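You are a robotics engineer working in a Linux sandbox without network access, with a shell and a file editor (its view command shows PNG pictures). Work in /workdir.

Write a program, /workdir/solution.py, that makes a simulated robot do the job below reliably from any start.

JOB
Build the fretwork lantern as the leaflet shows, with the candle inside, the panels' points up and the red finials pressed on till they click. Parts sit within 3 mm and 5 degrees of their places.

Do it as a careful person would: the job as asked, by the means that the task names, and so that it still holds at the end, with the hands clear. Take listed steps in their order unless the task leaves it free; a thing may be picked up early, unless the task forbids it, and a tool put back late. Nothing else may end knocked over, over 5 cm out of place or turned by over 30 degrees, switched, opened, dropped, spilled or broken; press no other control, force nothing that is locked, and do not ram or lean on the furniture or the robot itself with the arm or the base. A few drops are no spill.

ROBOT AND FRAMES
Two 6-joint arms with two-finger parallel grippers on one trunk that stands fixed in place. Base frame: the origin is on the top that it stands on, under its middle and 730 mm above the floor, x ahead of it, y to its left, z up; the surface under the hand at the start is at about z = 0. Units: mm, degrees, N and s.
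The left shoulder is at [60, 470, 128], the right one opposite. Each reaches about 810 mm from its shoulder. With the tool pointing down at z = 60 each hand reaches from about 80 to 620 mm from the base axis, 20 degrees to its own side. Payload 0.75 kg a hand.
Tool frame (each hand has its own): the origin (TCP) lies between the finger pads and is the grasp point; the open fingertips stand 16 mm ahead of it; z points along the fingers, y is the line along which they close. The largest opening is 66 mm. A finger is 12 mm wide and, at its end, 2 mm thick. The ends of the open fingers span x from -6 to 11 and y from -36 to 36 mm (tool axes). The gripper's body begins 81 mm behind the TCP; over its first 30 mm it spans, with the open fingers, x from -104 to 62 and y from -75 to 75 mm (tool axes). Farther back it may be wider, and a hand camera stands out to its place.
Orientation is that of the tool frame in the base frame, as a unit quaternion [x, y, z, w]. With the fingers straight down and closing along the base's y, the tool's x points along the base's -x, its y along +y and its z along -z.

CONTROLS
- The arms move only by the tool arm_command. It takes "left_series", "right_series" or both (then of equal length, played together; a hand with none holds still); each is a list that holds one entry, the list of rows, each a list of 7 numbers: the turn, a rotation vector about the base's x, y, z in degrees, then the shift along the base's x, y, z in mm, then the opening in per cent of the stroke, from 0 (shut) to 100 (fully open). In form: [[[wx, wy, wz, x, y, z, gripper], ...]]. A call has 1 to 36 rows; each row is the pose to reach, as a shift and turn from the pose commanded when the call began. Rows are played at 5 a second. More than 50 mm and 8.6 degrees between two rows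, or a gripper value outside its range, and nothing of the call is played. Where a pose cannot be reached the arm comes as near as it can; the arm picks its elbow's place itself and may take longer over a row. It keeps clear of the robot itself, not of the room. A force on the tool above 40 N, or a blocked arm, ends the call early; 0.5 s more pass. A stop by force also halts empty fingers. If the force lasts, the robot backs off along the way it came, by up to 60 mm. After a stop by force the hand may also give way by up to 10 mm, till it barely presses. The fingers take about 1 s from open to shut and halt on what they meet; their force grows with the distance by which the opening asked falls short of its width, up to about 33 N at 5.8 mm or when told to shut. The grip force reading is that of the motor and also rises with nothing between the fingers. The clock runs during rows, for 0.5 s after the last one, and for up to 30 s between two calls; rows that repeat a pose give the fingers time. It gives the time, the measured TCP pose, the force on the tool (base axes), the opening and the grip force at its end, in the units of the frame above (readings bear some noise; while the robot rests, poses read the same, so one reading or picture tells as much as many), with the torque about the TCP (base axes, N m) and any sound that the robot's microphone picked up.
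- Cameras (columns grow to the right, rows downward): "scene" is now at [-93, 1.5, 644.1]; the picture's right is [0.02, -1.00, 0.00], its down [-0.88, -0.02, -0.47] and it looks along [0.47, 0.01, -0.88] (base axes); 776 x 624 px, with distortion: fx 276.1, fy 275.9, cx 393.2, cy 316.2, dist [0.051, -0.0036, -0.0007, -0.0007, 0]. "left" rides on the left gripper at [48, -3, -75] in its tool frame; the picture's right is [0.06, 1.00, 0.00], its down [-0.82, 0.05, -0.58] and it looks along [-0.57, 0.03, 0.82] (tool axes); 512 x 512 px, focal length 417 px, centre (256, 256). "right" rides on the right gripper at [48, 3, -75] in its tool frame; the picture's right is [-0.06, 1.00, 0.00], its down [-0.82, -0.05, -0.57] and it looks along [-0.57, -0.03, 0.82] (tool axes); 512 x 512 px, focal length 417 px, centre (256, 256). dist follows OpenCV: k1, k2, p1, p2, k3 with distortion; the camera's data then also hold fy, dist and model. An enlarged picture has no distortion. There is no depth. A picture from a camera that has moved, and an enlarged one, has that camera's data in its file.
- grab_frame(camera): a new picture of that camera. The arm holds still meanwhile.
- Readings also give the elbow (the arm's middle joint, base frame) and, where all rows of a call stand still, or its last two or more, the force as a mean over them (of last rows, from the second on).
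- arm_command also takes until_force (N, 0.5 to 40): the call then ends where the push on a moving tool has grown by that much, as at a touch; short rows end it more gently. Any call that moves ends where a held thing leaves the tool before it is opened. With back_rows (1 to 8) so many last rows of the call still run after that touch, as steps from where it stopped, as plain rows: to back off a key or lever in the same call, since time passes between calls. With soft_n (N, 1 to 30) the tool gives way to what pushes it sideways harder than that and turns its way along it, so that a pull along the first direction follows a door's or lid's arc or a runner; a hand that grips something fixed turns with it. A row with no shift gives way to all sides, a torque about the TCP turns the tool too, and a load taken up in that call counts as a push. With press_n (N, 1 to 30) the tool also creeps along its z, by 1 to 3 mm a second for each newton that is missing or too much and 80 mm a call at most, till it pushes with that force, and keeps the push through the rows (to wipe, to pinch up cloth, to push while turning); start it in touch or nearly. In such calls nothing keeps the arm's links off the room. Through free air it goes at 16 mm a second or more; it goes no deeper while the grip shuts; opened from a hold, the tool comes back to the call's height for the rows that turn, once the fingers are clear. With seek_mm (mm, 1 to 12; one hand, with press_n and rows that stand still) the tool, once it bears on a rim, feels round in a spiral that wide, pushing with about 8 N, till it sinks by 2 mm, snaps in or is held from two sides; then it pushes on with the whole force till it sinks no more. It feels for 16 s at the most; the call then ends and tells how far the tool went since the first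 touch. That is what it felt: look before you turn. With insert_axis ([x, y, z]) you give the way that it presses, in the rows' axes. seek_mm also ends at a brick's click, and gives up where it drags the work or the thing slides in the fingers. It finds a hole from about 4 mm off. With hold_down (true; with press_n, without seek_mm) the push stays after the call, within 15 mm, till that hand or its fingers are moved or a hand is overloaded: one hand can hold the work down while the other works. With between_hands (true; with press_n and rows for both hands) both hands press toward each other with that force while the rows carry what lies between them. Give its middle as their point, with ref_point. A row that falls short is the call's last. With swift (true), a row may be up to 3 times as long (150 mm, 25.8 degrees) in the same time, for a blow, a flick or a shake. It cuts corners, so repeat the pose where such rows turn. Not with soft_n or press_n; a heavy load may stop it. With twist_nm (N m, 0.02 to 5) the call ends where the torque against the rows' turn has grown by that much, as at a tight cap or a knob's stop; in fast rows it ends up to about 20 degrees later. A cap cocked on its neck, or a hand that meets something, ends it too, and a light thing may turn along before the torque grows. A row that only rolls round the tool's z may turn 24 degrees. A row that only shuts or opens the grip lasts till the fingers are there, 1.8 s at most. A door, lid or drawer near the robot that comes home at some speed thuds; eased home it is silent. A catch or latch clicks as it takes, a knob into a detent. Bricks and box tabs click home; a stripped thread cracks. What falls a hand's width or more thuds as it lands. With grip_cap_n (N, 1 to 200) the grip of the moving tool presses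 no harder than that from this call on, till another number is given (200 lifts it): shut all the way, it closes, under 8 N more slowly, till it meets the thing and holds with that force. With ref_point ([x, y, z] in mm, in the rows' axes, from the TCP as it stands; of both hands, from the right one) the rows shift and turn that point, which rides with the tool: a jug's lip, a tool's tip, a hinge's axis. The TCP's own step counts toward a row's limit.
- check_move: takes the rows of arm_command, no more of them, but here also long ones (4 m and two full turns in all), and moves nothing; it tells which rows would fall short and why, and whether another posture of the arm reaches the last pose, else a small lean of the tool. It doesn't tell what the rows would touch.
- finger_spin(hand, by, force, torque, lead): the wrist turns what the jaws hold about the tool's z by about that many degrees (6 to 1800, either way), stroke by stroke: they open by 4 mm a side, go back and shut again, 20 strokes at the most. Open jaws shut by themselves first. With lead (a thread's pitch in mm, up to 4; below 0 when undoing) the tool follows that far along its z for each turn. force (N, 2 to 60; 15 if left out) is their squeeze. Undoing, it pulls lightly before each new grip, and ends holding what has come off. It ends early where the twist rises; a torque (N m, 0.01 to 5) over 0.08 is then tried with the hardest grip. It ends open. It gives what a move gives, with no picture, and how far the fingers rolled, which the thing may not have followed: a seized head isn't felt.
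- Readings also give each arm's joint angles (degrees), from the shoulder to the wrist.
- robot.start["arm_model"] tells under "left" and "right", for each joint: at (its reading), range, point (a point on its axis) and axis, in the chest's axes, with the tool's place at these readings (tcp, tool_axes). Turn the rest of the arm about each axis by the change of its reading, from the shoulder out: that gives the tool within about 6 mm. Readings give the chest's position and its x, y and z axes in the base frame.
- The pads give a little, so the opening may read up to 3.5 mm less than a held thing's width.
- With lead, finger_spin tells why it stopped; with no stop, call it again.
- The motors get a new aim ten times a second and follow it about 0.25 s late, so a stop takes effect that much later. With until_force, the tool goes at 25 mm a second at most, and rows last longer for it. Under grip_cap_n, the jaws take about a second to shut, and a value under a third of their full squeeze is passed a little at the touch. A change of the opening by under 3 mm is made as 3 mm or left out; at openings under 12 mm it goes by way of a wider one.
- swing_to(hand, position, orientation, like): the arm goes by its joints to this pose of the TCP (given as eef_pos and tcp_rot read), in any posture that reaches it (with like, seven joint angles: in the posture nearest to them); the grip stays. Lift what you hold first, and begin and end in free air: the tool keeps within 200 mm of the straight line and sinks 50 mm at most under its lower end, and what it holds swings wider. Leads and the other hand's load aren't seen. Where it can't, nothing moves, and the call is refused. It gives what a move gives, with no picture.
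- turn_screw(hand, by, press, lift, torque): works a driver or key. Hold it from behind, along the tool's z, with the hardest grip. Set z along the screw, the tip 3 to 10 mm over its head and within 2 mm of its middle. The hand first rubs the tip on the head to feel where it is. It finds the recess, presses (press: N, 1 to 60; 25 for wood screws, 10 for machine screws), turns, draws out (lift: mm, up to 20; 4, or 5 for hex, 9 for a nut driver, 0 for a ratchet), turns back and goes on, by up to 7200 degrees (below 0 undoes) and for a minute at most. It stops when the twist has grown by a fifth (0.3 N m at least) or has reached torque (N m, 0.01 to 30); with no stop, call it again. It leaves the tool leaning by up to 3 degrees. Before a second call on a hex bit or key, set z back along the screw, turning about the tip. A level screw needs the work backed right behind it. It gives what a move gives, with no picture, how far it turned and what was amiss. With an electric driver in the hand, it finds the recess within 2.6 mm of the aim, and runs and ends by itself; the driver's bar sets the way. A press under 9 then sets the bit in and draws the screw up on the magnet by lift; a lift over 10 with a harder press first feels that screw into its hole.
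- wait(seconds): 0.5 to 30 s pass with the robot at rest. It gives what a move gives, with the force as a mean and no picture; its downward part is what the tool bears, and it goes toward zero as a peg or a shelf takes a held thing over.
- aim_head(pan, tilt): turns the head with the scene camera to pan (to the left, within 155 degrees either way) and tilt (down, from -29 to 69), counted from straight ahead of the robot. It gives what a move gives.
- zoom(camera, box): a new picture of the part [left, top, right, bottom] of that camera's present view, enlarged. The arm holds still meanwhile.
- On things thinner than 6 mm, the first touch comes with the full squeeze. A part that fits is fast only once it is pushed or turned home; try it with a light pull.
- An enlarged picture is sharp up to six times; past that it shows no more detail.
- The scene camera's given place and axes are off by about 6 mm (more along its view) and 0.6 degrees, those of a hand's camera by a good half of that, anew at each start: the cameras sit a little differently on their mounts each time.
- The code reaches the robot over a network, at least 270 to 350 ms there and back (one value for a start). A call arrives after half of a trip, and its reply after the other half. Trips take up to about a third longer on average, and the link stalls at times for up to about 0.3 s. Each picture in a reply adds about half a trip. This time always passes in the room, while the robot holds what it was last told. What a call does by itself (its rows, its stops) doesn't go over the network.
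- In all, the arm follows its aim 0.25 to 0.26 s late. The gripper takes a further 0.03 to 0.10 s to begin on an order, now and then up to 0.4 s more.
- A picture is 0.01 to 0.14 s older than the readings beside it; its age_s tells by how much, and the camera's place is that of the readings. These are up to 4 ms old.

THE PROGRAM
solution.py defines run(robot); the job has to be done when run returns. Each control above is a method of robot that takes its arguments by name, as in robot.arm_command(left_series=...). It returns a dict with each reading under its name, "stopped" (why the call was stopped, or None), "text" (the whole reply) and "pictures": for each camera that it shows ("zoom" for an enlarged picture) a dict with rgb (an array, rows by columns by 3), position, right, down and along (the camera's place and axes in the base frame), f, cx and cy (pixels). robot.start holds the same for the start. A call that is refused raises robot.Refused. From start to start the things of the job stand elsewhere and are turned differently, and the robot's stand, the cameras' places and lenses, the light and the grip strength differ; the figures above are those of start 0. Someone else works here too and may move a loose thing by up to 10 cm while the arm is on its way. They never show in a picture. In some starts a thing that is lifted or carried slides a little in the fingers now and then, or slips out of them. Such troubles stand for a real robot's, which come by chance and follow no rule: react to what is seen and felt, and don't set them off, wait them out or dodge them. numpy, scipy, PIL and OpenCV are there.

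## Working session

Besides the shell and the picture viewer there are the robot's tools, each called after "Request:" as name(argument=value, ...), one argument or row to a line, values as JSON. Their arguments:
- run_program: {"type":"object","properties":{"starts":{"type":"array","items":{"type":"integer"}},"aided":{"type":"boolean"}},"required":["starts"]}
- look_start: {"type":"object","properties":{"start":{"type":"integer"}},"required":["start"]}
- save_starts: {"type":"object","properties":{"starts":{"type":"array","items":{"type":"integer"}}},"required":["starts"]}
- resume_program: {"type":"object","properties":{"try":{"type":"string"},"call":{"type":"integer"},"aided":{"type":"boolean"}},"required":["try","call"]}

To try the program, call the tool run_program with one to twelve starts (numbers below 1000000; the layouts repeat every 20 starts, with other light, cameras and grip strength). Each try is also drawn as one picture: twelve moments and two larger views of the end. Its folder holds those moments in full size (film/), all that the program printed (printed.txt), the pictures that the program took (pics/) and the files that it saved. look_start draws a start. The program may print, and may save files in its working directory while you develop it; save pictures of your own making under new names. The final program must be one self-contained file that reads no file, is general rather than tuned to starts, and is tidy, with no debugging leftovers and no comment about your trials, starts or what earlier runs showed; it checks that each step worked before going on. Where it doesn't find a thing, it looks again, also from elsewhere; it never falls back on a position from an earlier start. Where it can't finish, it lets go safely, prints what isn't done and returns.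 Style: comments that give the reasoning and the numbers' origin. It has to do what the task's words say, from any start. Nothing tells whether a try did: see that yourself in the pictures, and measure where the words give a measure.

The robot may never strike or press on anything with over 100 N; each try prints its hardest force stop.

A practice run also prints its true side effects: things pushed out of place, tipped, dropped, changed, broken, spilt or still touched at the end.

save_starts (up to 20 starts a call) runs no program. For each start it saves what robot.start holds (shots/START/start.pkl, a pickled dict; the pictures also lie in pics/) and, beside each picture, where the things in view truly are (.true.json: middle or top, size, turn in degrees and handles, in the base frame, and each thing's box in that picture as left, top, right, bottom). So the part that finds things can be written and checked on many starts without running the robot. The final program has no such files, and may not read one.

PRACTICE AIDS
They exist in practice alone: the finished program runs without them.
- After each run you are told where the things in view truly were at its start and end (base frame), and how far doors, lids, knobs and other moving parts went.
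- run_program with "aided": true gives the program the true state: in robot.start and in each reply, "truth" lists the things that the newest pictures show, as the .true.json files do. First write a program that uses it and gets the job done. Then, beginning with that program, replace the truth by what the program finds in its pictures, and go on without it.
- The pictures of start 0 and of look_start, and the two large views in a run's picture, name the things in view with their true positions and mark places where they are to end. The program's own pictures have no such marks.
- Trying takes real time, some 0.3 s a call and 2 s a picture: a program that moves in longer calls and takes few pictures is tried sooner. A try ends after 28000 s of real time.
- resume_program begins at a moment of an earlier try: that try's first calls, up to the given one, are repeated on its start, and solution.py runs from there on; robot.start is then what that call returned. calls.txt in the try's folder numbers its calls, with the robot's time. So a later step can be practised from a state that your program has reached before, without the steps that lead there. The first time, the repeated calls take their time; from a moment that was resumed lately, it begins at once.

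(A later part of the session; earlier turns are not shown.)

View /tmp/side.png

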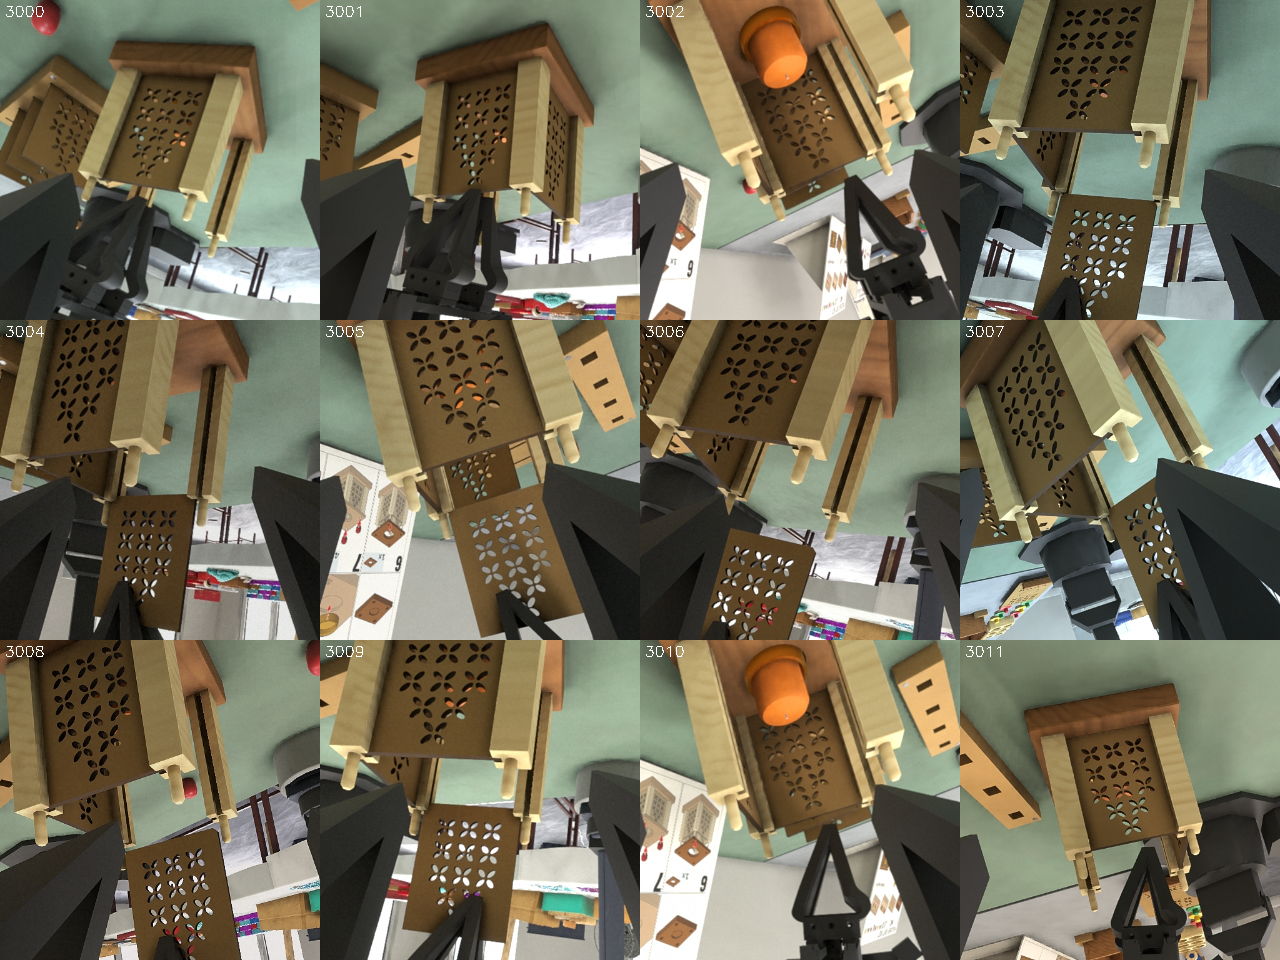

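Request:
run_program(
  starts=[3012,3013,3014,3015,3016,3017,3018,3019,3025,3031,3035,3029],
)

```text
start 3012: the program ran to its end; ended at 1425 s after 667 calls; force stops 0; side effects: none; picture: runs/065_start3012/film.png
truly, at the start (base frame, mm): lantern foot middle [272.0, 61.0, 11.0], turned 77.0 degrees; grooved post middle [173.0, 336.0, 75.0], turned 0.0 degrees; fretwork panel middle [303.0, 322.0, 56.0], turned 0.0 degrees; grooved post middle [173.0, 282.0, 75.0], turned 90.0 degrees; fretwork panel middle [303.0, 268.0, 56.0], turned 0.0 degrees; grooved post middle [173.0, 228.0, 75.0], turned -90.0 degrees; fretwork panel middle [303.0, 218.0, 56.0], turned 0.0 degrees; grooved post middle [173.0, 174.0, 75.0], turned 0.0 degrees; fretwork panel middle [303.0, 168.0, 56.0], turned 0.0 degrees; brass candle cup middle [146.0, -103.0, 7.0], turned 26.0 degrees; votive candle middle [96.0, -239.0, 20.0], turned 138.0 degrees; lantern roof middle [342.0, -158.0, 17.0], turned -93.0 degrees; brass cowl middle [337.0, -390.0, 20.0], turned -13.0 degrees; wooden finial middle [198.0, -326.0, 12.0], turned -88.0 degrees; wooden finial middle [430.0, -255.0, 12.0], turned 165.0 degrees; wooden finial middle [173.0, -202.0, 12.0], turned 109.0 degrees
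truly, at the end (base frame, mm): lantern foot middle [272.0, 63.0, 11.0], turned 76.0 degrees; grooved post middle [216.0, 29.0, 77.0], turned 166.0 degrees; fretwork panel middle [228.0, 74.0, 74.0], turned -104.0 degrees; grooved post middle [238.0, 119.0, 77.0], turned 76.0 degrees; fretwork panel middle [261.0, 17.0, 74.0], turned -14.0 degrees; grooved post middle [306.0, 7.0, 77.0], turned -104.0 degrees; fretwork panel middle [317.0, 52.0, 74.0], turned 76.0 degrees; grooved post middle [328.0, 96.0, 77.0], turned -14.0 degrees; fretwork panel middle [284.0, 107.0, 74.0], turned -14.0 degrees; brass candle cup middle [272.0, 63.0, 24.0], turned -63.0 degrees; votive candle middle [273.0, 63.0, 40.0], turned 109.0 degrees; lantern roof middle [272.0, 62.0, 132.0], turned -14.0 degrees; brass cowl middle [273.0, 61.0, 150.0], turned 32.0 degrees; wooden finial middle [328.0, 96.0, 149.0], turned -146.0 degrees; wooden finial middle [238.0, 119.0, 149.0], turned -104.0 degrees; wooden finial middle [306.0, 7.0, 149.0], turned 112.0 degrees
The lantern is built.

start 3013: the program ran to its end; ended at 1329 s after 593 calls; force stops 0; side effects: none; picture: runs/065_start3013/film.png
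truly, at the start (base frame, mm): lantern foot middle [336.0, 64.0, 11.0], turned -158.0 degrees; grooved post middle [273.0, 336.0, 75.0], turned 0.0 degrees; fretwork panel middle [403.0, 322.0, 56.0], turned 0.0 degrees; grooved post middle [273.0, 282.0, 75.0], turned 90.0 degrees; fretwork panel middle [403.0, 268.0, 56.0], turned 0.0 degrees; grooved post middle [273.0, 228.0, 75.0], turned -90.0 degrees; fretwork panel middle [403.0, 218.0, 56.0], turned 0.0 degrees; grooved post middle [273.0, 174.0, 75.0], turned 0.0 degrees; fretwork panel middle [403.0, 168.0, 56.0], turned 0.0 degrees; brass candle cup middle [489.0, -244.0, 7.0], turned 71.0 degrees; votive candle middle [348.0, -134.0, 20.0], turned 60.0 degrees; lantern roof middle [466.0, -129.0, 16.0], turned -91.0 degrees; brass cowl middle [174.0, -157.0, 20.0], turned -175.0 degrees; wooden finial middle [342.0, -219.0, 12.0], turned -159.0 degrees; wooden finial middle [239.0, -74.0, 12.0], turned -40.0 degrees; wooden finial middle [126.0, -242.0, 12.0], turned -131.0 degrees
truly, at the end (base frame, mm): lantern foot middle [282.0, 68.0, 11.0], turned 169.0 degrees; grooved post middle [318.0, 15.0, 77.0], turned -101.0 degrees; fretwork panel middle [236.0, 78.0, 74.0], turned -101.0 degrees; grooved post middle [228.0, 32.0, 77.0], turned 169.0 degrees; fretwork panel middle [272.0, 24.0, 74.0], turned 169.0 degrees; grooved post middle [335.0, 105.0, 77.0], turned -11.0 degrees; fretwork panel middle [326.0, 60.0, 74.0], turned -101.0 degrees; grooved post middle [245.0, 122.0, 77.0], turned 78.0 degrees; fretwork panel middle [290.0, 113.0, 74.0], turned -10.0 degrees; lantern roof middle [282.0, 69.0, 132.0], turned -101.0 degrees; brass cowl middle [283.0, 69.0, 150.0], turned 146.0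 degrees; wooden finial middle [318.0, 15.0, 149.0], turned -167.0 degrees; wooden finial middle [245.0, 122.0, 149.0], turned -8.0 degrees; wooden finial middle [228.0, 32.0, 149.0], turned -126.0 degrees; wooden finial middle [335.0, 105.0, 149.0], turned 92.0 degrees; sliding fretwork lid middle [156.0, 790.0, 22.0], turned -90.0 degrees
Trouble: the right arm was stopped: stopped in row 9 (right hand): the held thing left the tool; the commanded pose is now the measured one.
The lantern is built.

start 3014: the program ran to its end; ended at 1459 s after 656 calls; force stops 0; side effects: none; picture: runs/065_start3014/film.png
truly, at the start (base frame, mm): lantern foot middle [318.0, 47.0, 11.0], turned -3.0 degrees; grooved post middle [173.0, 336.0, 75.0], turned 0.0 degrees; fretwork panel middle [303.0, 322.0, 56.0], turned 0.0 degrees; grooved post middle [173.0, 282.0, 75.0], turned 90.0 degrees; fretwork panel middle [303.0, 268.0, 56.0], turned 0.0 degrees; grooved post middle [173.0, 228.0, 75.0], turned -90.0 degrees; fretwork panel middle [303.0, 218.0, 56.0], turned 0.0 degrees; grooved post middle [173.0, 174.0, 75.0], turned 0.0 degrees; fretwork panel middle [303.0, 168.0, 56.0], turned 0.0 degrees; brass candle cup middle [213.0, -175.0, 7.0], turned 151.0 degrees; votive candle middle [8.0, -204.0, 20.0], turned -136.0 degrees; lantern roof middle [333.0, -125.0, 14.0], turned -98.0 degrees; brass cowl middle [295.0, -285.0, 20.0], turned -13.0 degrees; wooden finial middle [197.0, -95.0, 12.0], turned -52.0 degrees; wooden finial middle [159.0, -267.0, 12.0], turned -49.0 degrees; wooden finial middle [43.0, -286.0, 12.0], turned -20.0 degrees
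truly, at the end (base frame, mm): lantern foot middle [260.0, 48.0, 11.0], turned -21.0 degrees; grooved post middle [319.0, 75.0, 77.0], turned -21.0 degrees; fretwork panel middle [303.0, 32.0, 74.0], turned 70.0 degrees; grooved post middle [233.0, 107.0, 77.0], turned 70.0 degrees; fretwork panel middle [276.0, 91.0, 74.0], turned -21.0 degrees; grooved post middle [286.0, -11.0, 77.0], turned -111.0 degrees; fretwork panel middle [217.0, 64.0, 74.0], turned -111.0 degrees; grooved post middle [200.0, 21.0, 77.0], turned 159.0 degrees; fretwork panel middle [244.0, 5.0, 74.0], turned 159.0 degrees; brass candle cup middle [259.0, 48.0, 24.0], turned 144.0 degrees; votive candle middle [260.0, 48.0, 40.0], turned -171.0 degrees; lantern roof middle [259.0, 48.0, 132.0], turned 159.0 degrees; brass cowl middle [259.0, 48.0, 150.0], turned 12.0 degrees; wooden finial middle [319.0, 75.0, 149.0], turned -73.0 degrees; wooden finial middle [286.0, -11.0, 149.0], turned -25.0 degrees; wooden finial middle [233.0, 107.0, 149.0], turned -109.0 degrees
The lantern is built.

start 3015: the program ran to its end; ended at 968 s after 276 calls; force stops 0; side effects: none; picture: runs/065_start3015/film.png
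truly, at the start (base frame, mm): lantern foot middle [58.0, 261.0, 11.0], turned 128.0 degrees; grooved post middle [173.0, 336.0, 75.0], turned 0.0 degrees; fretwork panel middle [303.0, 322.0, 56.0], turned 0.0 degrees; grooved post middle [173.0, 282.0, 75.0], turned 90.0 degrees; fretwork panel middle [303.0, 268.0, 56.0], turned 0.0 degrees; grooved post middle [173.0, 228.0, 75.0], turned -90.0 degrees; fretwork panel middle [303.0, 218.0, 56.0], turned 0.0 degrees; grooved post middle [173.0, 174.0, 75.0], turned 0.0 degrees; fretwork panel middle [303.0, 168.0, 56.0], turned 0.0 degrees; brass candle cup middle [267.0, -46.0, 7.0], turned -83.0 degrees; votive candle middle [199.0, -188.0, 20.0], turned -133.0 degrees; lantern roof middle [343.0, -154.0, 17.0], turned -91.0 degrees; brass cowl middle [195.0, -318.0, 20.0], turned 153.0 degrees; wooden finial middle [254.0, 89.0, 12.0], turned 61.0 degrees; wooden finial middle [-69.0, -99.0, 12.0], turned 172.0 degrees; wooden finial middle [140.0, -104.0, 12.0], turned 70.0 degrees
truly, at the end (base frame, mm): lantern foot middle [136.0, 213.0, 64.0], turned 176.0 degrees; grooved post middle [173.0, 336.0, 75.0], turned 0.0 degrees; fretwork panel middle [303.0, 322.0, 56.0], turned 0.0 degrees; grooved post middle [173.0, 282.0, 75.0], turned 90.0 degrees; fretwork panel middle [303.0, 268.0, 56.0], turned 0.0 degrees; grooved post middle [173.0, 228.0, 75.0], turned -89.0 degrees; fretwork panel middle [303.0, 218.0, 56.0], turned 0.0 degrees; grooved post middle [173.0, 173.0, 75.0], turned 0.0 degrees; fretwork panel middle [303.0, 168.0, 56.0], turned 0.0 degrees; brass candle cup middle [267.0, -46.0, 7.0], turned -83.0 degrees; votive candle middle [199.0, -188.0, 20.0], turned -133.0 degrees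; lantern roof middle [343.0, -154.0, 17.0], turned -91.0 degrees; brass cowl middle [195.0, -318.0, 20.0], turned 153.0 degrees; wooden finial middle [430.0, 337.0, 12.0], turned 29.0 degrees; wooden finial middle [-69.0, -99.0, 12.0], turned 172.0 degrees; wooden finial middle [140.0, -104.0, 12.0], turned 70.0 degrees
Trouble: the finial isn't where it was.
Trouble: the left arm was stopped: stopped in row 23 (left hand): the held thing left the tool; the commanded pose is now the measured one.
Trouble: no foot is to be seen.
Trouble: no foot is to be seen.
Trouble: no foot is to be seen.
Trouble: no foot is to be seen.
Trouble: no foot is to be seen.
Trouble: no foot is to be seen.
Trouble: no foot is to be seen.
Trouble: no foot is to be seen.
Trouble: no foot is to be seen.
Trouble: no foot is to be seen.
Not yet built in: cup (1), candle (1), post (4), panel (4), roof (1), finial (4), cowl (1)

start 3016: the program ran to its end; ended at 1503 s after 697 calls; force stops 0; side effects: none; picture: runs/065_start3016/film.png
truly, at the start (base frame, mm): lantern foot middle [425.0, 59.0, 11.0], turned -135.0 degrees; grooved post middle [273.0, 336.0, 75.0], turned 0.0 degrees; fretwork panel middle [403.0, 322.0, 56.0], turned 0.0 degrees; grooved post middle [273.0, 282.0, 75.0], turned 90.0 degrees; fretwork panel middle [403.0, 268.0, 56.0], turned 0.0 degrees; grooved post middle [273.0, 228.0, 75.0], turned -90.0 degrees; fretwork panel middle [403.0, 218.0, 56.0], turned 0.0 degrees; grooved post middle [273.0, 174.0, 75.0], turned 0.0 degrees; fretwork panel middle [403.0, 168.0, 56.0], turned 0.0 degrees; brass candle cup middle [247.0, -177.0, 7.0], turned 96.0 degrees; votive candle middle [234.0, -12.0, 20.0], turned -171.0 degrees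; lantern roof middle [396.0, -149.0, 15.0], turned -117.0 degrees; brass cowl middle [108.0, -247.0, 20.0], turned 141.0 degrees; wooden finial middle [190.0, 128.0, 12.0], turned 171.0 degrees; wooden finial middle [219.0, -264.0, 12.0], turned 5.0 degrees; wooden finial middle [285.0, 110.0, 12.0], turned 96.0 degrees
truly, at the end (base frame, mm): lantern foot middle [244.0, 50.0, 11.0], turned 160.0 degrees; grooved post middle [185.0, 23.0, 77.0], turned 160.0 degrees; fretwork panel middle [287.0, 34.0, 74.0], turned 70.0 degrees; grooved post middle [217.0, 109.0, 77.0], turned 70.0 degrees; grooved post middle [271.0, -9.0, 77.0], turned -110.0 degrees; fretwork panel middle [201.0, 66.0, 74.0], turned 70.0 degrees; fretwork panel middle [228.0, 6.0, 74.0], turned -20.0 degrees; votive candle middle [244.0, 49.0, 40.0], turned 170.0 degrees; lantern roof middle [243.0, 50.0, 132.0], turned 160.0 degrees; brass cowl middle [243.0, 51.0, 150.0], turned 91.0 degrees; wooden finial middle [303.0, 77.0, 149.0], turned 33.0 degrees; wooden finial middle [271.0, -9.0, 149.0], turned -20.0 degrees; wooden finial middle [217.0, 109.0, 149.0], turned 157.0 degrees; wooden finial middle [185.0, 23.0, 149.0], turned 90.0 degrees; sliding fretwork lid middle [156.0, 790.0, 22.0], turned -90.0 degrees
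The lantern is built.

start 3017: the program ran to its end; ended at 919 s after 447 calls; force stops 0; side effects: none; picture: runs/065_start3017/film.png
truly, at the start (base frame, mm): lantern foot middle [228.0, 48.0, 11.0], turned -88.0 degrees; grooved post middle [173.0, 336.0, 75.0], turned 0.0 degrees; fretwork panel middle [303.0, 322.0, 56.0], turned 0.0 degrees; grooved post middle [173.0, 282.0, 75.0], turned 90.0 degrees; fretwork panel middle [303.0, 268.0, 56.0], turned 0.0 degrees; grooved post middle [173.0, 228.0, 75.0], turned -90.0 degrees; fretwork panel middle [303.0, 218.0, 56.0], turned 0.0 degrees; grooved post middle [173.0, 174.0, 75.0], turned 0.0 degrees; fretwork panel middle [303.0, 168.0, 56.0], turned 0.0 degrees; brass candle cup middle [376.0, 14.0, 7.0], turned 176.0 degrees; votive candle middle [377.0, 99.0, 20.0], turned -10.0 degrees; lantern roof middle [345.0, -183.0, 17.0], turned -84.0 degrees; brass cowl middle [305.0, -318.0, 20.0], turned -30.0 degrees; wooden finial middle [-29.0, -212.0, 12.0], turned -125.0 degrees; wooden finial middle [100.0, -144.0, 12.0], turned 0.0 degrees; wooden finial middle [112.0, 4.0, 12.0], turned -107.0 degrees
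truly, at the end (base frame, mm): lantern foot middle [255.0, 48.0, 11.0], turned -110.0 degrees; grooved post middle [228.0, 107.0, 77.0], turned 70.0 degrees; fretwork panel middle [303.0, 322.0, 56.0], turned 0.0 degrees; grooved post middle [222.0, 255.0, 10.0], turned -6.0 degrees; fretwork panel middle [303.0, 268.0, 56.0], turned 0.0 degrees; grooved post middle [282.0, -11.0, 77.0], turned -110.0 degrees; fretwork panel middle [303.0, 218.0, 56.0], turned 0.0 degrees; grooved post middle [314.0, 75.0, 77.0], turned -20.0 degrees; fretwork panel middle [303.0, 168.0, 56.0], turned 0.0 degrees; brass candle cup middle [255.0, 48.0, 25.0], turned 175.0 degrees; votive candle middle [255.0, 48.0, 41.0], turned 15.0 degrees; lantern roof middle [345.0, -183.0, 17.0], turned -84.0 degrees; brass cowl middle [305.0, -318.0, 20.0], turned -30.0 degrees; wooden finial middle [-29.0, -212.0, 12.0], turned -125.0 degrees; wooden finial middle [100.0, -144.0, 12.0], turned 0.0 degrees; wooden finial middle [203.0, -99.0, 12.0], turned -17.0 degrees
Trouble: the lantern isn't where it was.
Trouble: the left arm was stopped: stopped in row 9 (left hand): the held thing left the tool; the commanded pose is now the measured one.
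Trouble: neither arm can bring the post to its place.
Trouble: neither arm can bring the post to its place.
Trouble: neither arm can bring the post to its place.
Trouble: neither arm can bring the post to its place.
Trouble: neither arm can bring the post to its place.
Trouble: neither arm can bring the post to its place.
Trouble: neither arm can bring the post to its place.
Trouble: neither arm can bring the post to its place.
Trouble: neither arm can bring the post to its place.
Trouble: neither arm can bring the post to its place.
Trouble: neither arm can bring the post to its place.
Trouble: neither arm can bring the post to its place.
Not yet built in: post (1), panel (4), roof (1), finial (4), cowl (1)

start 3018: the program ran to its end; ended at 1425 s after 625 calls; force stops 0; side effects: none; picture: runs/065_start3018/film.png
truly, at the start (base frame, mm): lantern foot middle [220.0, 38.0, 11.0], turned -117.0 degrees; grooved post middle [173.0, 336.0, 75.0], turned 0.0 degrees; fretwork panel middle [303.0, 322.0, 56.0], turned 0.0 degrees; grooved post middle [173.0, 282.0, 75.0], turned 90.0 degrees; fretwork panel middle [303.0, 268.0, 56.0], turned 0.0 degrees; grooved post middle [173.0, 228.0, 75.0], turned -90.0 degrees; fretwork panel middle [303.0, 218.0, 56.0], turned 0.0 degrees; grooved post middle [173.0, 174.0, 75.0], turned 0.0 degrees; fretwork panel middle [303.0, 168.0, 56.0], turned 0.0 degrees; brass candle cup middle [362.0, -46.0, 7.0], turned 12.0 degrees; votive candle middle [178.0, -112.0, 20.0], turned 91.0 degrees; lantern roof middle [348.0, -155.0, 17.0], turned -90.0 degrees; brass cowl middle [402.0, -356.0, 20.0], turned 122.0 degrees; wooden finial middle [81.0, -108.0, 12.0], turned 146.0 degrees; wooden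 finial middle [177.0, -390.0, 12.0], turned -29.0 degrees; wooden finial middle [252.0, -261.0, 12.0], turned -121.0 degrees
truly, at the end (base frame, mm): lantern foot middle [256.0, 45.0, 11.0], turned 160.0 degrees; grooved post middle [315.0, 72.0, 77.0], turned -20.0 degrees; fretwork panel middle [299.0, 29.0, 74.0], turned 70.0 degrees; grooved post middle [228.0, 104.0, 77.0], turned 70.0 degrees; fretwork panel middle [271.0, 88.0, 74.0], turned -20.0 degrees; grooved post middle [283.0, -14.0, 77.0], turned -111.0 degrees; fretwork panel middle [212.0, 61.0, 74.0], turned 70.0 degrees; grooved post middle [197.0, 17.0, 77.0], turned 160.0 degrees; fretwork panel middle [240.0, 2.0, 74.0], turned 160.0 degrees; brass candle cup middle [256.0, 45.0, 24.0], turned 20.0 degrees; votive candle middle [255.0, 47.0, 40.0], turned 56.0 degrees; lantern roof middle [256.0, 45.0, 132.0], turned -20.0 degrees; brass cowl middle [255.0, 44.0, 150.0], turned 177.0 degrees; wooden finial middle [228.0, 104.0, 149.0], turned 96.0 degrees; wooden finial middle [197.0, 17.0, 149.0], turned -78.0 degrees; wooden finial middle [315.0, 72.0, 149.0], turned -141.0 degrees
Trouble: the foot isn't where it was.
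The lantern is built.

start 3019: the program ran to its end; ended at 1517 s after 675 calls; force stops 0; side effects: none; picture: runs/065_start3019/film.png
truly, at the start (base frame, mm): lantern foot middle [52.0, 224.0, 11.0], turned -52.0 degrees; grooved post middle [223.0, 286.0, 75.0], turned 0.0 degrees; fretwork panel middle [353.0, 272.0, 56.0], turned 0.0 degrees; grooved post middle [223.0, 232.0, 75.0], turned 90.0 degrees; fretwork panel middle [353.0, 218.0, 56.0], turned 0.0 degrees; grooved post middle [223.0, 178.0, 75.0], turned -90.0 degrees; fretwork panel middle [353.0, 168.0, 56.0], turned 0.0 degrees; grooved post middle [223.0, 124.0, 75.0], turned 0.0 degrees; fretwork panel middle [353.0, 118.0, 56.0], turned 0.0 degrees; brass candle cup middle [146.0, -179.0, 7.0], turned -38.0 degrees; votive candle middle [368.0, 27.0, 20.0], turned 7.0 degrees; lantern roof middle [405.0, -176.0, 16.0], turned -89.0 degrees; brass cowl middle [255.0, -340.0, 20.0], turned 111.0 degrees; wooden finial middle [233.0, -101.0, 12.0], turned 58.0 degrees; wooden finial middle [381.0, -77.0, 12.0], turned 130.0 degrees; wooden finial middle [288.0, 43.0, 12.0], turned 124.0 degrees
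truly, at the end (base frame, mm): lantern foot middle [288.0, 18.0, 11.0], turned -30.0 degrees; grooved post middle [305.0, -45.0, 77.0], turned -120.0 degrees; fretwork panel middle [328.0, -6.0, 74.0], turned 60.0 degrees; grooved post middle [225.0, 1.0, 77.0], turned 150.0 degrees; fretwork panel middle [312.0, 58.0, 74.0], turned -30.0 degrees; grooved post middle [351.0, 35.0, 77.0], turned -30.0 degrees; fretwork panel middle [248.0, 41.0, 74.0], turned -120.0 degrees; grooved post middle [271.0, 81.0, 77.0], turned 60.0 degrees; fretwork panel middle [265.0, -23.0, 74.0], turned -30.0 degrees; brass candle cup middle [289.0, 17.0, 24.0], turned -55.0 degrees; votive candle middle [289.0, 17.0, 40.0], turned 7.0 degrees; lantern roof middle [288.0, 18.0, 132.0], turned 60.0 degrees; brass cowl middle [288.0, 18.0, 150.0], turned 156.0 degrees; wooden finial middle [351.0, 34.0, 149.0], turned 31.0 degrees; wooden finial middle [305.0, -45.0, 149.0], turned 131.0 degrees; wooden finial middle [271.0, 81.0, 149.0], turned 154.0 degrees
The lantern is built.

start 3025: the program ran to its end; ended at 1530 s after 694 calls; force stops 0; side effects: none; picture: runs/065_start3025/film.png
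truly, at the start (base frame, mm): lantern foot middle [108.0, 209.0, 11.0], turned 134.0 degrees; grooved post middle [223.0, 286.0, 75.0], turned 0.0 degrees; fretwork panel middle [353.0, 272.0, 56.0], turned 0.0 degrees; grooved post middle [223.0, 232.0, 75.0], turned 90.0 degrees; fretwork panel middle [353.0, 218.0, 56.0], turned 0.0 degrees; grooved post middle [223.0, 178.0, 75.0], turned -90.0 degrees; fretwork panel middle [353.0, 168.0, 56.0], turned 0.0 degrees; grooved post middle [223.0, 124.0, 75.0], turned 0.0 degrees; fretwork panel middle [353.0, 118.0, 56.0], turned 0.0 degrees; brass candle cup middle [241.0, -238.0, 7.0], turned 68.0 degrees; votive candle middle [386.0, -37.0, 20.0], turned 10.0 degrees; lantern roof middle [398.0, -205.0, 17.0], turned -90.0 degrees; brass cowl middle [91.0, -244.0, 20.0], turned 33.0 degrees; wooden finial middle [300.0, -401.0, 12.0], turned 104.0 degrees; wooden finial middle [326.0, 63.0, 12.0], turned -43.0 degrees; wooden finial middle [257.0, 38.0, 12.0], turned -90.0 degrees
truly, at the end (base frame, mm): lantern foot middle [296.0, 4.0, 11.0], turned -119.0 degrees; grooved post middle [359.0, 22.0, 77.0], turned -29.0 degrees; fretwork panel middle [274.0, -36.0, 74.0], turned 151.0 degrees; grooved post middle [234.0, -13.0, 77.0], turned 151.0 degrees; grooved post middle [314.0, -58.0, 77.0], turned -119.0 degrees; fretwork panel middle [337.0, -18.0, 74.0], turned -119.0 degrees; grooved post middle [279.0, 67.0, 77.0], turned 62.0 degrees; fretwork panel middle [257.0, 27.0, 74.0], turned 61.0 degrees; votive candle middle [297.0, 6.0, 40.0], turned 71.0 degrees; lantern roof middle [296.0, 5.0, 132.0], turned -29.0 degrees; brass cowl middle [297.0, 5.0, 150.0], turned -8.0 degrees; wooden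 finial middle [279.0, 67.0, 149.0], turned 118.0 degrees; wooden finial middle [359.0, 22.0, 149.0], turned 136.0 degrees; wooden finial middle [234.0, -13.0, 149.0], turned 90.0 degrees; wooden finial middle [314.0, -59.0, 149.0], turned -76.0 degrees; sliding fretwork lid middle [106.0, 740.0, 22.0], turned -90.0 degrees
Trouble: the panel isn't where it was.
The lantern is built.

start 3031: the program ran to its end; ended at 1578 s after 686 calls; force stops 0; side effects: none; picture: runs/065_start3031/film.png
truly, at the start (base frame, mm): lantern foot middle [419.0, -57.0, 11.0], turned -92.0 degrees; grooved post middle [273.0, 236.0, 75.0], turned 0.0 degrees; fretwork panel middle [403.0, 222.0, 56.0], turned 0.0 degrees; grooved post middle [273.0, 182.0, 75.0], turned 90.0 degrees; fretwork panel middle [403.0, 168.0, 56.0], turned 0.0 degrees; grooved post middle [273.0, 128.0, 75.0], turned -90.0 degrees; fretwork panel middle [403.0, 118.0, 56.0], turned 0.0 degrees; grooved post middle [273.0, 74.0, 75.0], turned 0.0 degrees; fretwork panel middle [403.0, 68.0, 56.0], turned 0.0 degrees; brass candle cup middle [247.0, -23.0, 7.0], turned 142.0 degrees; votive candle middle [228.0, -223.0, 20.0], turned -68.0 degrees; lantern roof middle [448.0, -255.0, 17.0], turned -90.0 degrees; brass cowl middle [40.0, -187.0, 20.0], turned 37.0 degrees; wooden finial middle [396.0, -350.0, 12.0], turned 55.0 degrees; wooden finial middle [248.0, -130.0, 12.0], turned -13.0 degrees; wooden finial middle [325.0, -399.0, 12.0], turned -145.0 degrees
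truly, at the end (base frame, mm): lantern foot middle [161.0, 189.0, 11.0], turned 169.0 degrees; grooved post middle [124.0, 242.0, 77.0], turned 79.0 degrees; fretwork panel middle [153.0, 143.0, 74.0], turned -11.0 degrees; grooved post middle [107.0, 152.0, 77.0], turned 169.0 degrees; fretwork panel middle [206.0, 179.0, 74.0], turned -101.0 degrees; grooved post middle [198.0, 135.0, 77.0], turned -101.0 degrees; fretwork panel middle [170.0, 233.0, 74.0], turned -10.0 degrees; grooved post middle [215.0, 225.0, 77.0], turned -11.0 degrees; fretwork panel middle [116.0, 196.0, 74.0], turned -101.0 degrees; lantern roof middle [161.0, 188.0, 132.0], turned 170.0 degrees; brass cowl middle [161.0, 187.0, 150.0], turned -2.0 degrees; wooden finial middle [215.0, 225.0, 149.0], turned 148.0 degrees; wooden finial middle [198.0, 135.0, 149.0], turned -130.0 degrees; wooden finial middle [124.0, 242.0, 149.0], turned -96.0 degrees; wooden finial middle [107.0, 152.0, 149.0], turned -135.0 degrees; sliding fretwork lid middle [156.0, 690.0, 22.0], turned -90.0 degrees
Trouble: the left arm was stopped: stopped in row 27 (left hand): the held thing left the tool; the commanded pose is now the measured one.
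Trouble: the finial isn't where it was.
The lantern is built.

start 3035: the program ran to its end; ended at 1399 s after 598 calls; force stops 0; side effects: none; picture: runs/065_start3035/film.png
truly, at the start (base frame, mm): lantern foot middle [58.0, 261.0, 11.0], turned 128.0 degrees; grooved post middle [173.0, 336.0, 75.0], turned 0.0 degrees; fretwork panel middle [303.0, 322.0, 56.0], turned 0.0 degrees; grooved post middle [173.0, 282.0, 75.0], turned 90.0 degrees; fretwork panel middle [303.0, 268.0, 56.0], turned 0.0 degrees; grooved post middle [173.0, 228.0, 75.0], turned -90.0 degrees; fretwork panel middle [303.0, 218.0, 56.0], turned 0.0 degrees; grooved post middle [173.0, 174.0, 75.0], turned 0.0 degrees; fretwork panel middle [303.0, 168.0, 56.0], turned 0.0 degrees; brass candle cup middle [267.0, -46.0, 7.0], turned -84.0 degrees; votive candle middle [199.0, -188.0, 20.0], turned -133.0 degrees; lantern roof middle [343.0, -154.0, 17.0], turned -91.0 degrees; brass cowl middle [195.0, -318.0, 20.0], turned 153.0 degrees; wooden finial middle [254.0, 89.0, 12.0], turned 61.0 degrees; wooden finial middle [-69.0, -99.0, 12.0], turned 172.0 degrees; wooden finial middle [140.0, -104.0, 12.0], turned 70.0 degrees
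truly, at the end (base frame, mm): lantern foot middle [249.0, 62.0, 11.0], turned 170.0 degrees; grooved post middle [211.0, 115.0, 77.0], turned 81.0 degrees; grooved post middle [286.0, 9.0, 77.0], turned -100.0 degrees; fretwork panel middle [203.0, 70.0, 74.0], turned -100.0 degrees; grooved post middle [195.0, 25.0, 77.0], turned 170.0 degrees; fretwork panel middle [241.0, 17.0, 74.0], turned -10.0 degrees; lantern roof middle [249.0, 62.0, 132.0], turned 170.0 degrees; brass cowl middle [250.0, 63.0, 150.0], turned 128.0 degrees; wooden finial middle [286.0, 9.0, 149.0], turned 34.0 degrees; wooden finial middle [211.0, 115.0, 149.0], turned 115.0 degrees; wooden finial middle [302.0, 100.0, 149.0], turned 16.0 degrees; wooden finial middle [195.0, 25.0, 149.0], turned -56.0 degrees
The lantern is built.

start 3029: the program ran to its end; ended at 1424 s after 677 calls; force stops 0; side effects: none; picture: runs/065_start3029/film.png
truly, at the start (base frame, mm): lantern foot middle [109.0, 232.0, 11.0], turned -30.0 degrees; grooved post middle [273.0, 336.0, 75.0], turned 0.0 degrees; fretwork panel middle [403.0, 322.0, 56.0], turned 0.0 degrees; grooved post middle [273.0, 282.0, 75.0], turned 90.0 degrees; fretwork panel middle [403.0, 268.0, 56.0], turned 0.0 degrees; grooved post middle [273.0, 228.0, 75.0], turned -90.0 degrees; fretwork panel middle [403.0, 218.0, 56.0], turned 0.0 degrees; grooved post middle [273.0, 174.0, 75.0], turned 0.0 degrees; fretwork panel middle [403.0, 168.0, 56.0], turned 0.0 degrees; brass candle cup middle [414.0, 57.0, 7.0], turned -171.0 degrees; votive candle middle [163.0, -150.0, 20.0], turned -67.0 degrees; lantern roof middle [454.0, -182.0, 17.0], turned -88.0 degrees; brass cowl middle [367.0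, -318.0, 20.0], turned 157.0 degrees; wooden finial middle [475.0, 126.0, 12.0], turned 69.0 degrees; wooden finial middle [227.0, -300.0, 12.0], turned 180.0 degrees; wooden finial middle [398.0, -16.0, 12.0], turned 169.0 degrees
truly, at the end (base frame, mm): lantern foot middle [255.0, 45.0, 11.0], turned -20.0 degrees; grooved post middle [196.0, 18.0, 77.0], turned 160.0 degrees; fretwork panel middle [298.0, 30.0, 74.0], turned 70.0 degrees; grooved post middle [227.0, 104.0, 77.0], turned 70.0 degrees; fretwork panel middle [271.0, 88.0, 74.0], turned -20.0 degrees; grooved post middle [282.0, -14.0, 77.0], turned -110.0 degrees; fretwork panel middle [211.0, 61.0, 74.0], turned 70.0 degrees; grooved post middle [314.0, 73.0, 77.0], turned -20.0 degrees; fretwork panel middle [239.0, 3.0, 74.0], turned -20.0 degrees; lantern roof middle [254.0, 45.0, 132.0], turned -20.0 degrees; brass cowl middle [254.0, 44.0, 150.0], turned -147.0 degrees; wooden finial middle [314.0, 73.0, 149.0], turned 71.0 degrees; wooden finial middle [282.0, -14.0, 149.0], turned -169.0 degrees; wooden finial middle [227.0, 104.0, 149.0], turned 150.0 degrees; wooden finial middle [196.0, 18.0, 149.0], turned 120.0 degrees; sliding fretwork lid middle [156.0, 790.0, 22.0], turned -90.0 degrees
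The lantern is built.
```

```bash
cd /workdir && ls runs/065_start3015/film runs/065_start3017/film; ls runs/065_start3015/pics | grep png | tr '\n' ' ' | cut -c1-2500; echo; ls runs/065_start3017/pics | grep png | tail -110 | tr '\n' ' '
```

```text
runs/065_start3015/film:
00_0s.png
01_46s.png
02_73s.png
03_138s.png
04_197s.png
05_274s.png
06_351s.png
07_499s.png
08_613s.png
09_779s.png
10_887s.png
11_968s.png

runs/065_start3017/film:
00_0s.png
01_53s.png
02_116s.png
03_183s.png
04_275s.png
05_361s.png
06_559s.png
07_767s.png
08_841s.png
09_866s.png
10_899s.png
11_919s.png
000_left.png 000_right.png 000_scene.png 002_scene.png 009_scene.png 010_zoom.png 011_zoom.png 012_zoom.png 013_zoom.png 014_zoom.png 015_zoom.png 018_left.png 021_left.png 024_left.png 026_left.png 029_left.png 032_left.png 034_left.png 037_left.png 040_zoom.png 041_scene.png 042_zoom.png 043_zoom.png 044_zoom.png 045_zoom.png 046_zoom.png 047_zoom.png 050_left.png 055_scene.png 056_zoom.png 057_zoom.png 058_zoom.png 059_zoom.png 060_zoom.png 061_zoom.png 064_left.png 067_left.png 077_left.png 081_left.png 085_left.png 089_left.png 095_left.png 104_scene.png 105_zoom.png 106_zoom.png 107_zoom.png 108_zoom.png 109_zoom.png 110_zoom.png 113_left.png 117_left.png 119_left.png 121_left.png 126_scene.png 127_zoom.png 128_zoom.png 129_zoom.png 130_zoom.png 131_zoom.png 132_zoom.png 135_left.png 137_left.png 139_left.png 142_left.png 146_scene.png 147_zoom.png 148_zoom.png 149_zoom.png 150_zoom.png 151_zoom.png 152_zoom.png 155_left.png 157_left.png 159_left.png 162_left.png 166_scene.png 167_zoom.png 168_zoom.png 169_zoom.png 170_zoom.png 171_zoom.png 172_zoom.png 175_left.png 177_left.png 179_left.png 182_left.png 186_scene.png 187_zoom.png 188_zoom.png 189_zoom.png 190_zoom.png 191_zoom.png 192_zoom.png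 195_left.png 197_left.png 199_left.png 201_left.png 206_scene.png 207_zoom.png 208_zoom.png 209_zoom.png 210_zoom.png 211_zoom.png 212_zoom.png 215_left.png 217_left.png 219_left.png 221_left.png 226_scene.png 227_zoom.png 228_zoom.png 229_zoom.png 230_zoom.png 231_zoom.png 232_zoom.png 235_left.png 237_left.png 239_left.png 242_left.png 248_scene.png 249_zoom.png 250_zoom.png 251_zoom.png 252_zoom.png 253_zoom.png 254_zoom.png 256_left.png 259_left.png 261_left.png 263_left.png 267_scene.png 268_zoom.png 269_zoom.png 270_zoom.png 271_zoom.png 272_zoom.png 273_zoom.png 275_left.png 278_left.png 280_left.png 282_left.png 286_scene.png 287_zoom.png 288_zoom.png 289_zoom.png 290_zoom.png 291_zoom.png 292_zoom.png 294_left.png 296_left.png 299_left.png 301_left.png 306_scene.png 307_zoom.png 308_zoom.png 309_zoom.png 310_zoom.png 311_zoom.png 312_zoom.png 

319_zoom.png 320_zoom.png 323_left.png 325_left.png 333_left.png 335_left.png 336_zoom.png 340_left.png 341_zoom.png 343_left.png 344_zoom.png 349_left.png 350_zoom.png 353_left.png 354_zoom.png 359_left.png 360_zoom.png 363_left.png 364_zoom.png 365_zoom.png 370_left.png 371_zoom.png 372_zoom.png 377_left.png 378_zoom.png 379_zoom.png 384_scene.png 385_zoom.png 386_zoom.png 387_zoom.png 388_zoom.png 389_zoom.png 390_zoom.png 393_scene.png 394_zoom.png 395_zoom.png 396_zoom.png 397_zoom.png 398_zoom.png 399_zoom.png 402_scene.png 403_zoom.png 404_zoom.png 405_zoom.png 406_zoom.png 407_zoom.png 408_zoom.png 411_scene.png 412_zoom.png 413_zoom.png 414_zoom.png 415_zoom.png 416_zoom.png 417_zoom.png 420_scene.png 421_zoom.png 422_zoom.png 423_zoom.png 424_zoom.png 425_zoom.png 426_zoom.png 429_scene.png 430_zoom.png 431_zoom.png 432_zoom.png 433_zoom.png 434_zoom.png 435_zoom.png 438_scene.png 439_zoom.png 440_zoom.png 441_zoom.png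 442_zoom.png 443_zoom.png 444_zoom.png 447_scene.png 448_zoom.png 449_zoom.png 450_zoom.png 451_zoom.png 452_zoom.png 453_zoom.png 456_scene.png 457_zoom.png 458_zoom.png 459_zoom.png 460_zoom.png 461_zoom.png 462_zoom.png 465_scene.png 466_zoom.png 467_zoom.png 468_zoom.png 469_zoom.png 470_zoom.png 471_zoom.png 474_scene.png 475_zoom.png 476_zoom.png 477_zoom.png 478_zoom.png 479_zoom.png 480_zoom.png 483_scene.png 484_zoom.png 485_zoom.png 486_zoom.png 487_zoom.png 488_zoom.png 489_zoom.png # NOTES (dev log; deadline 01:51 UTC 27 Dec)
```

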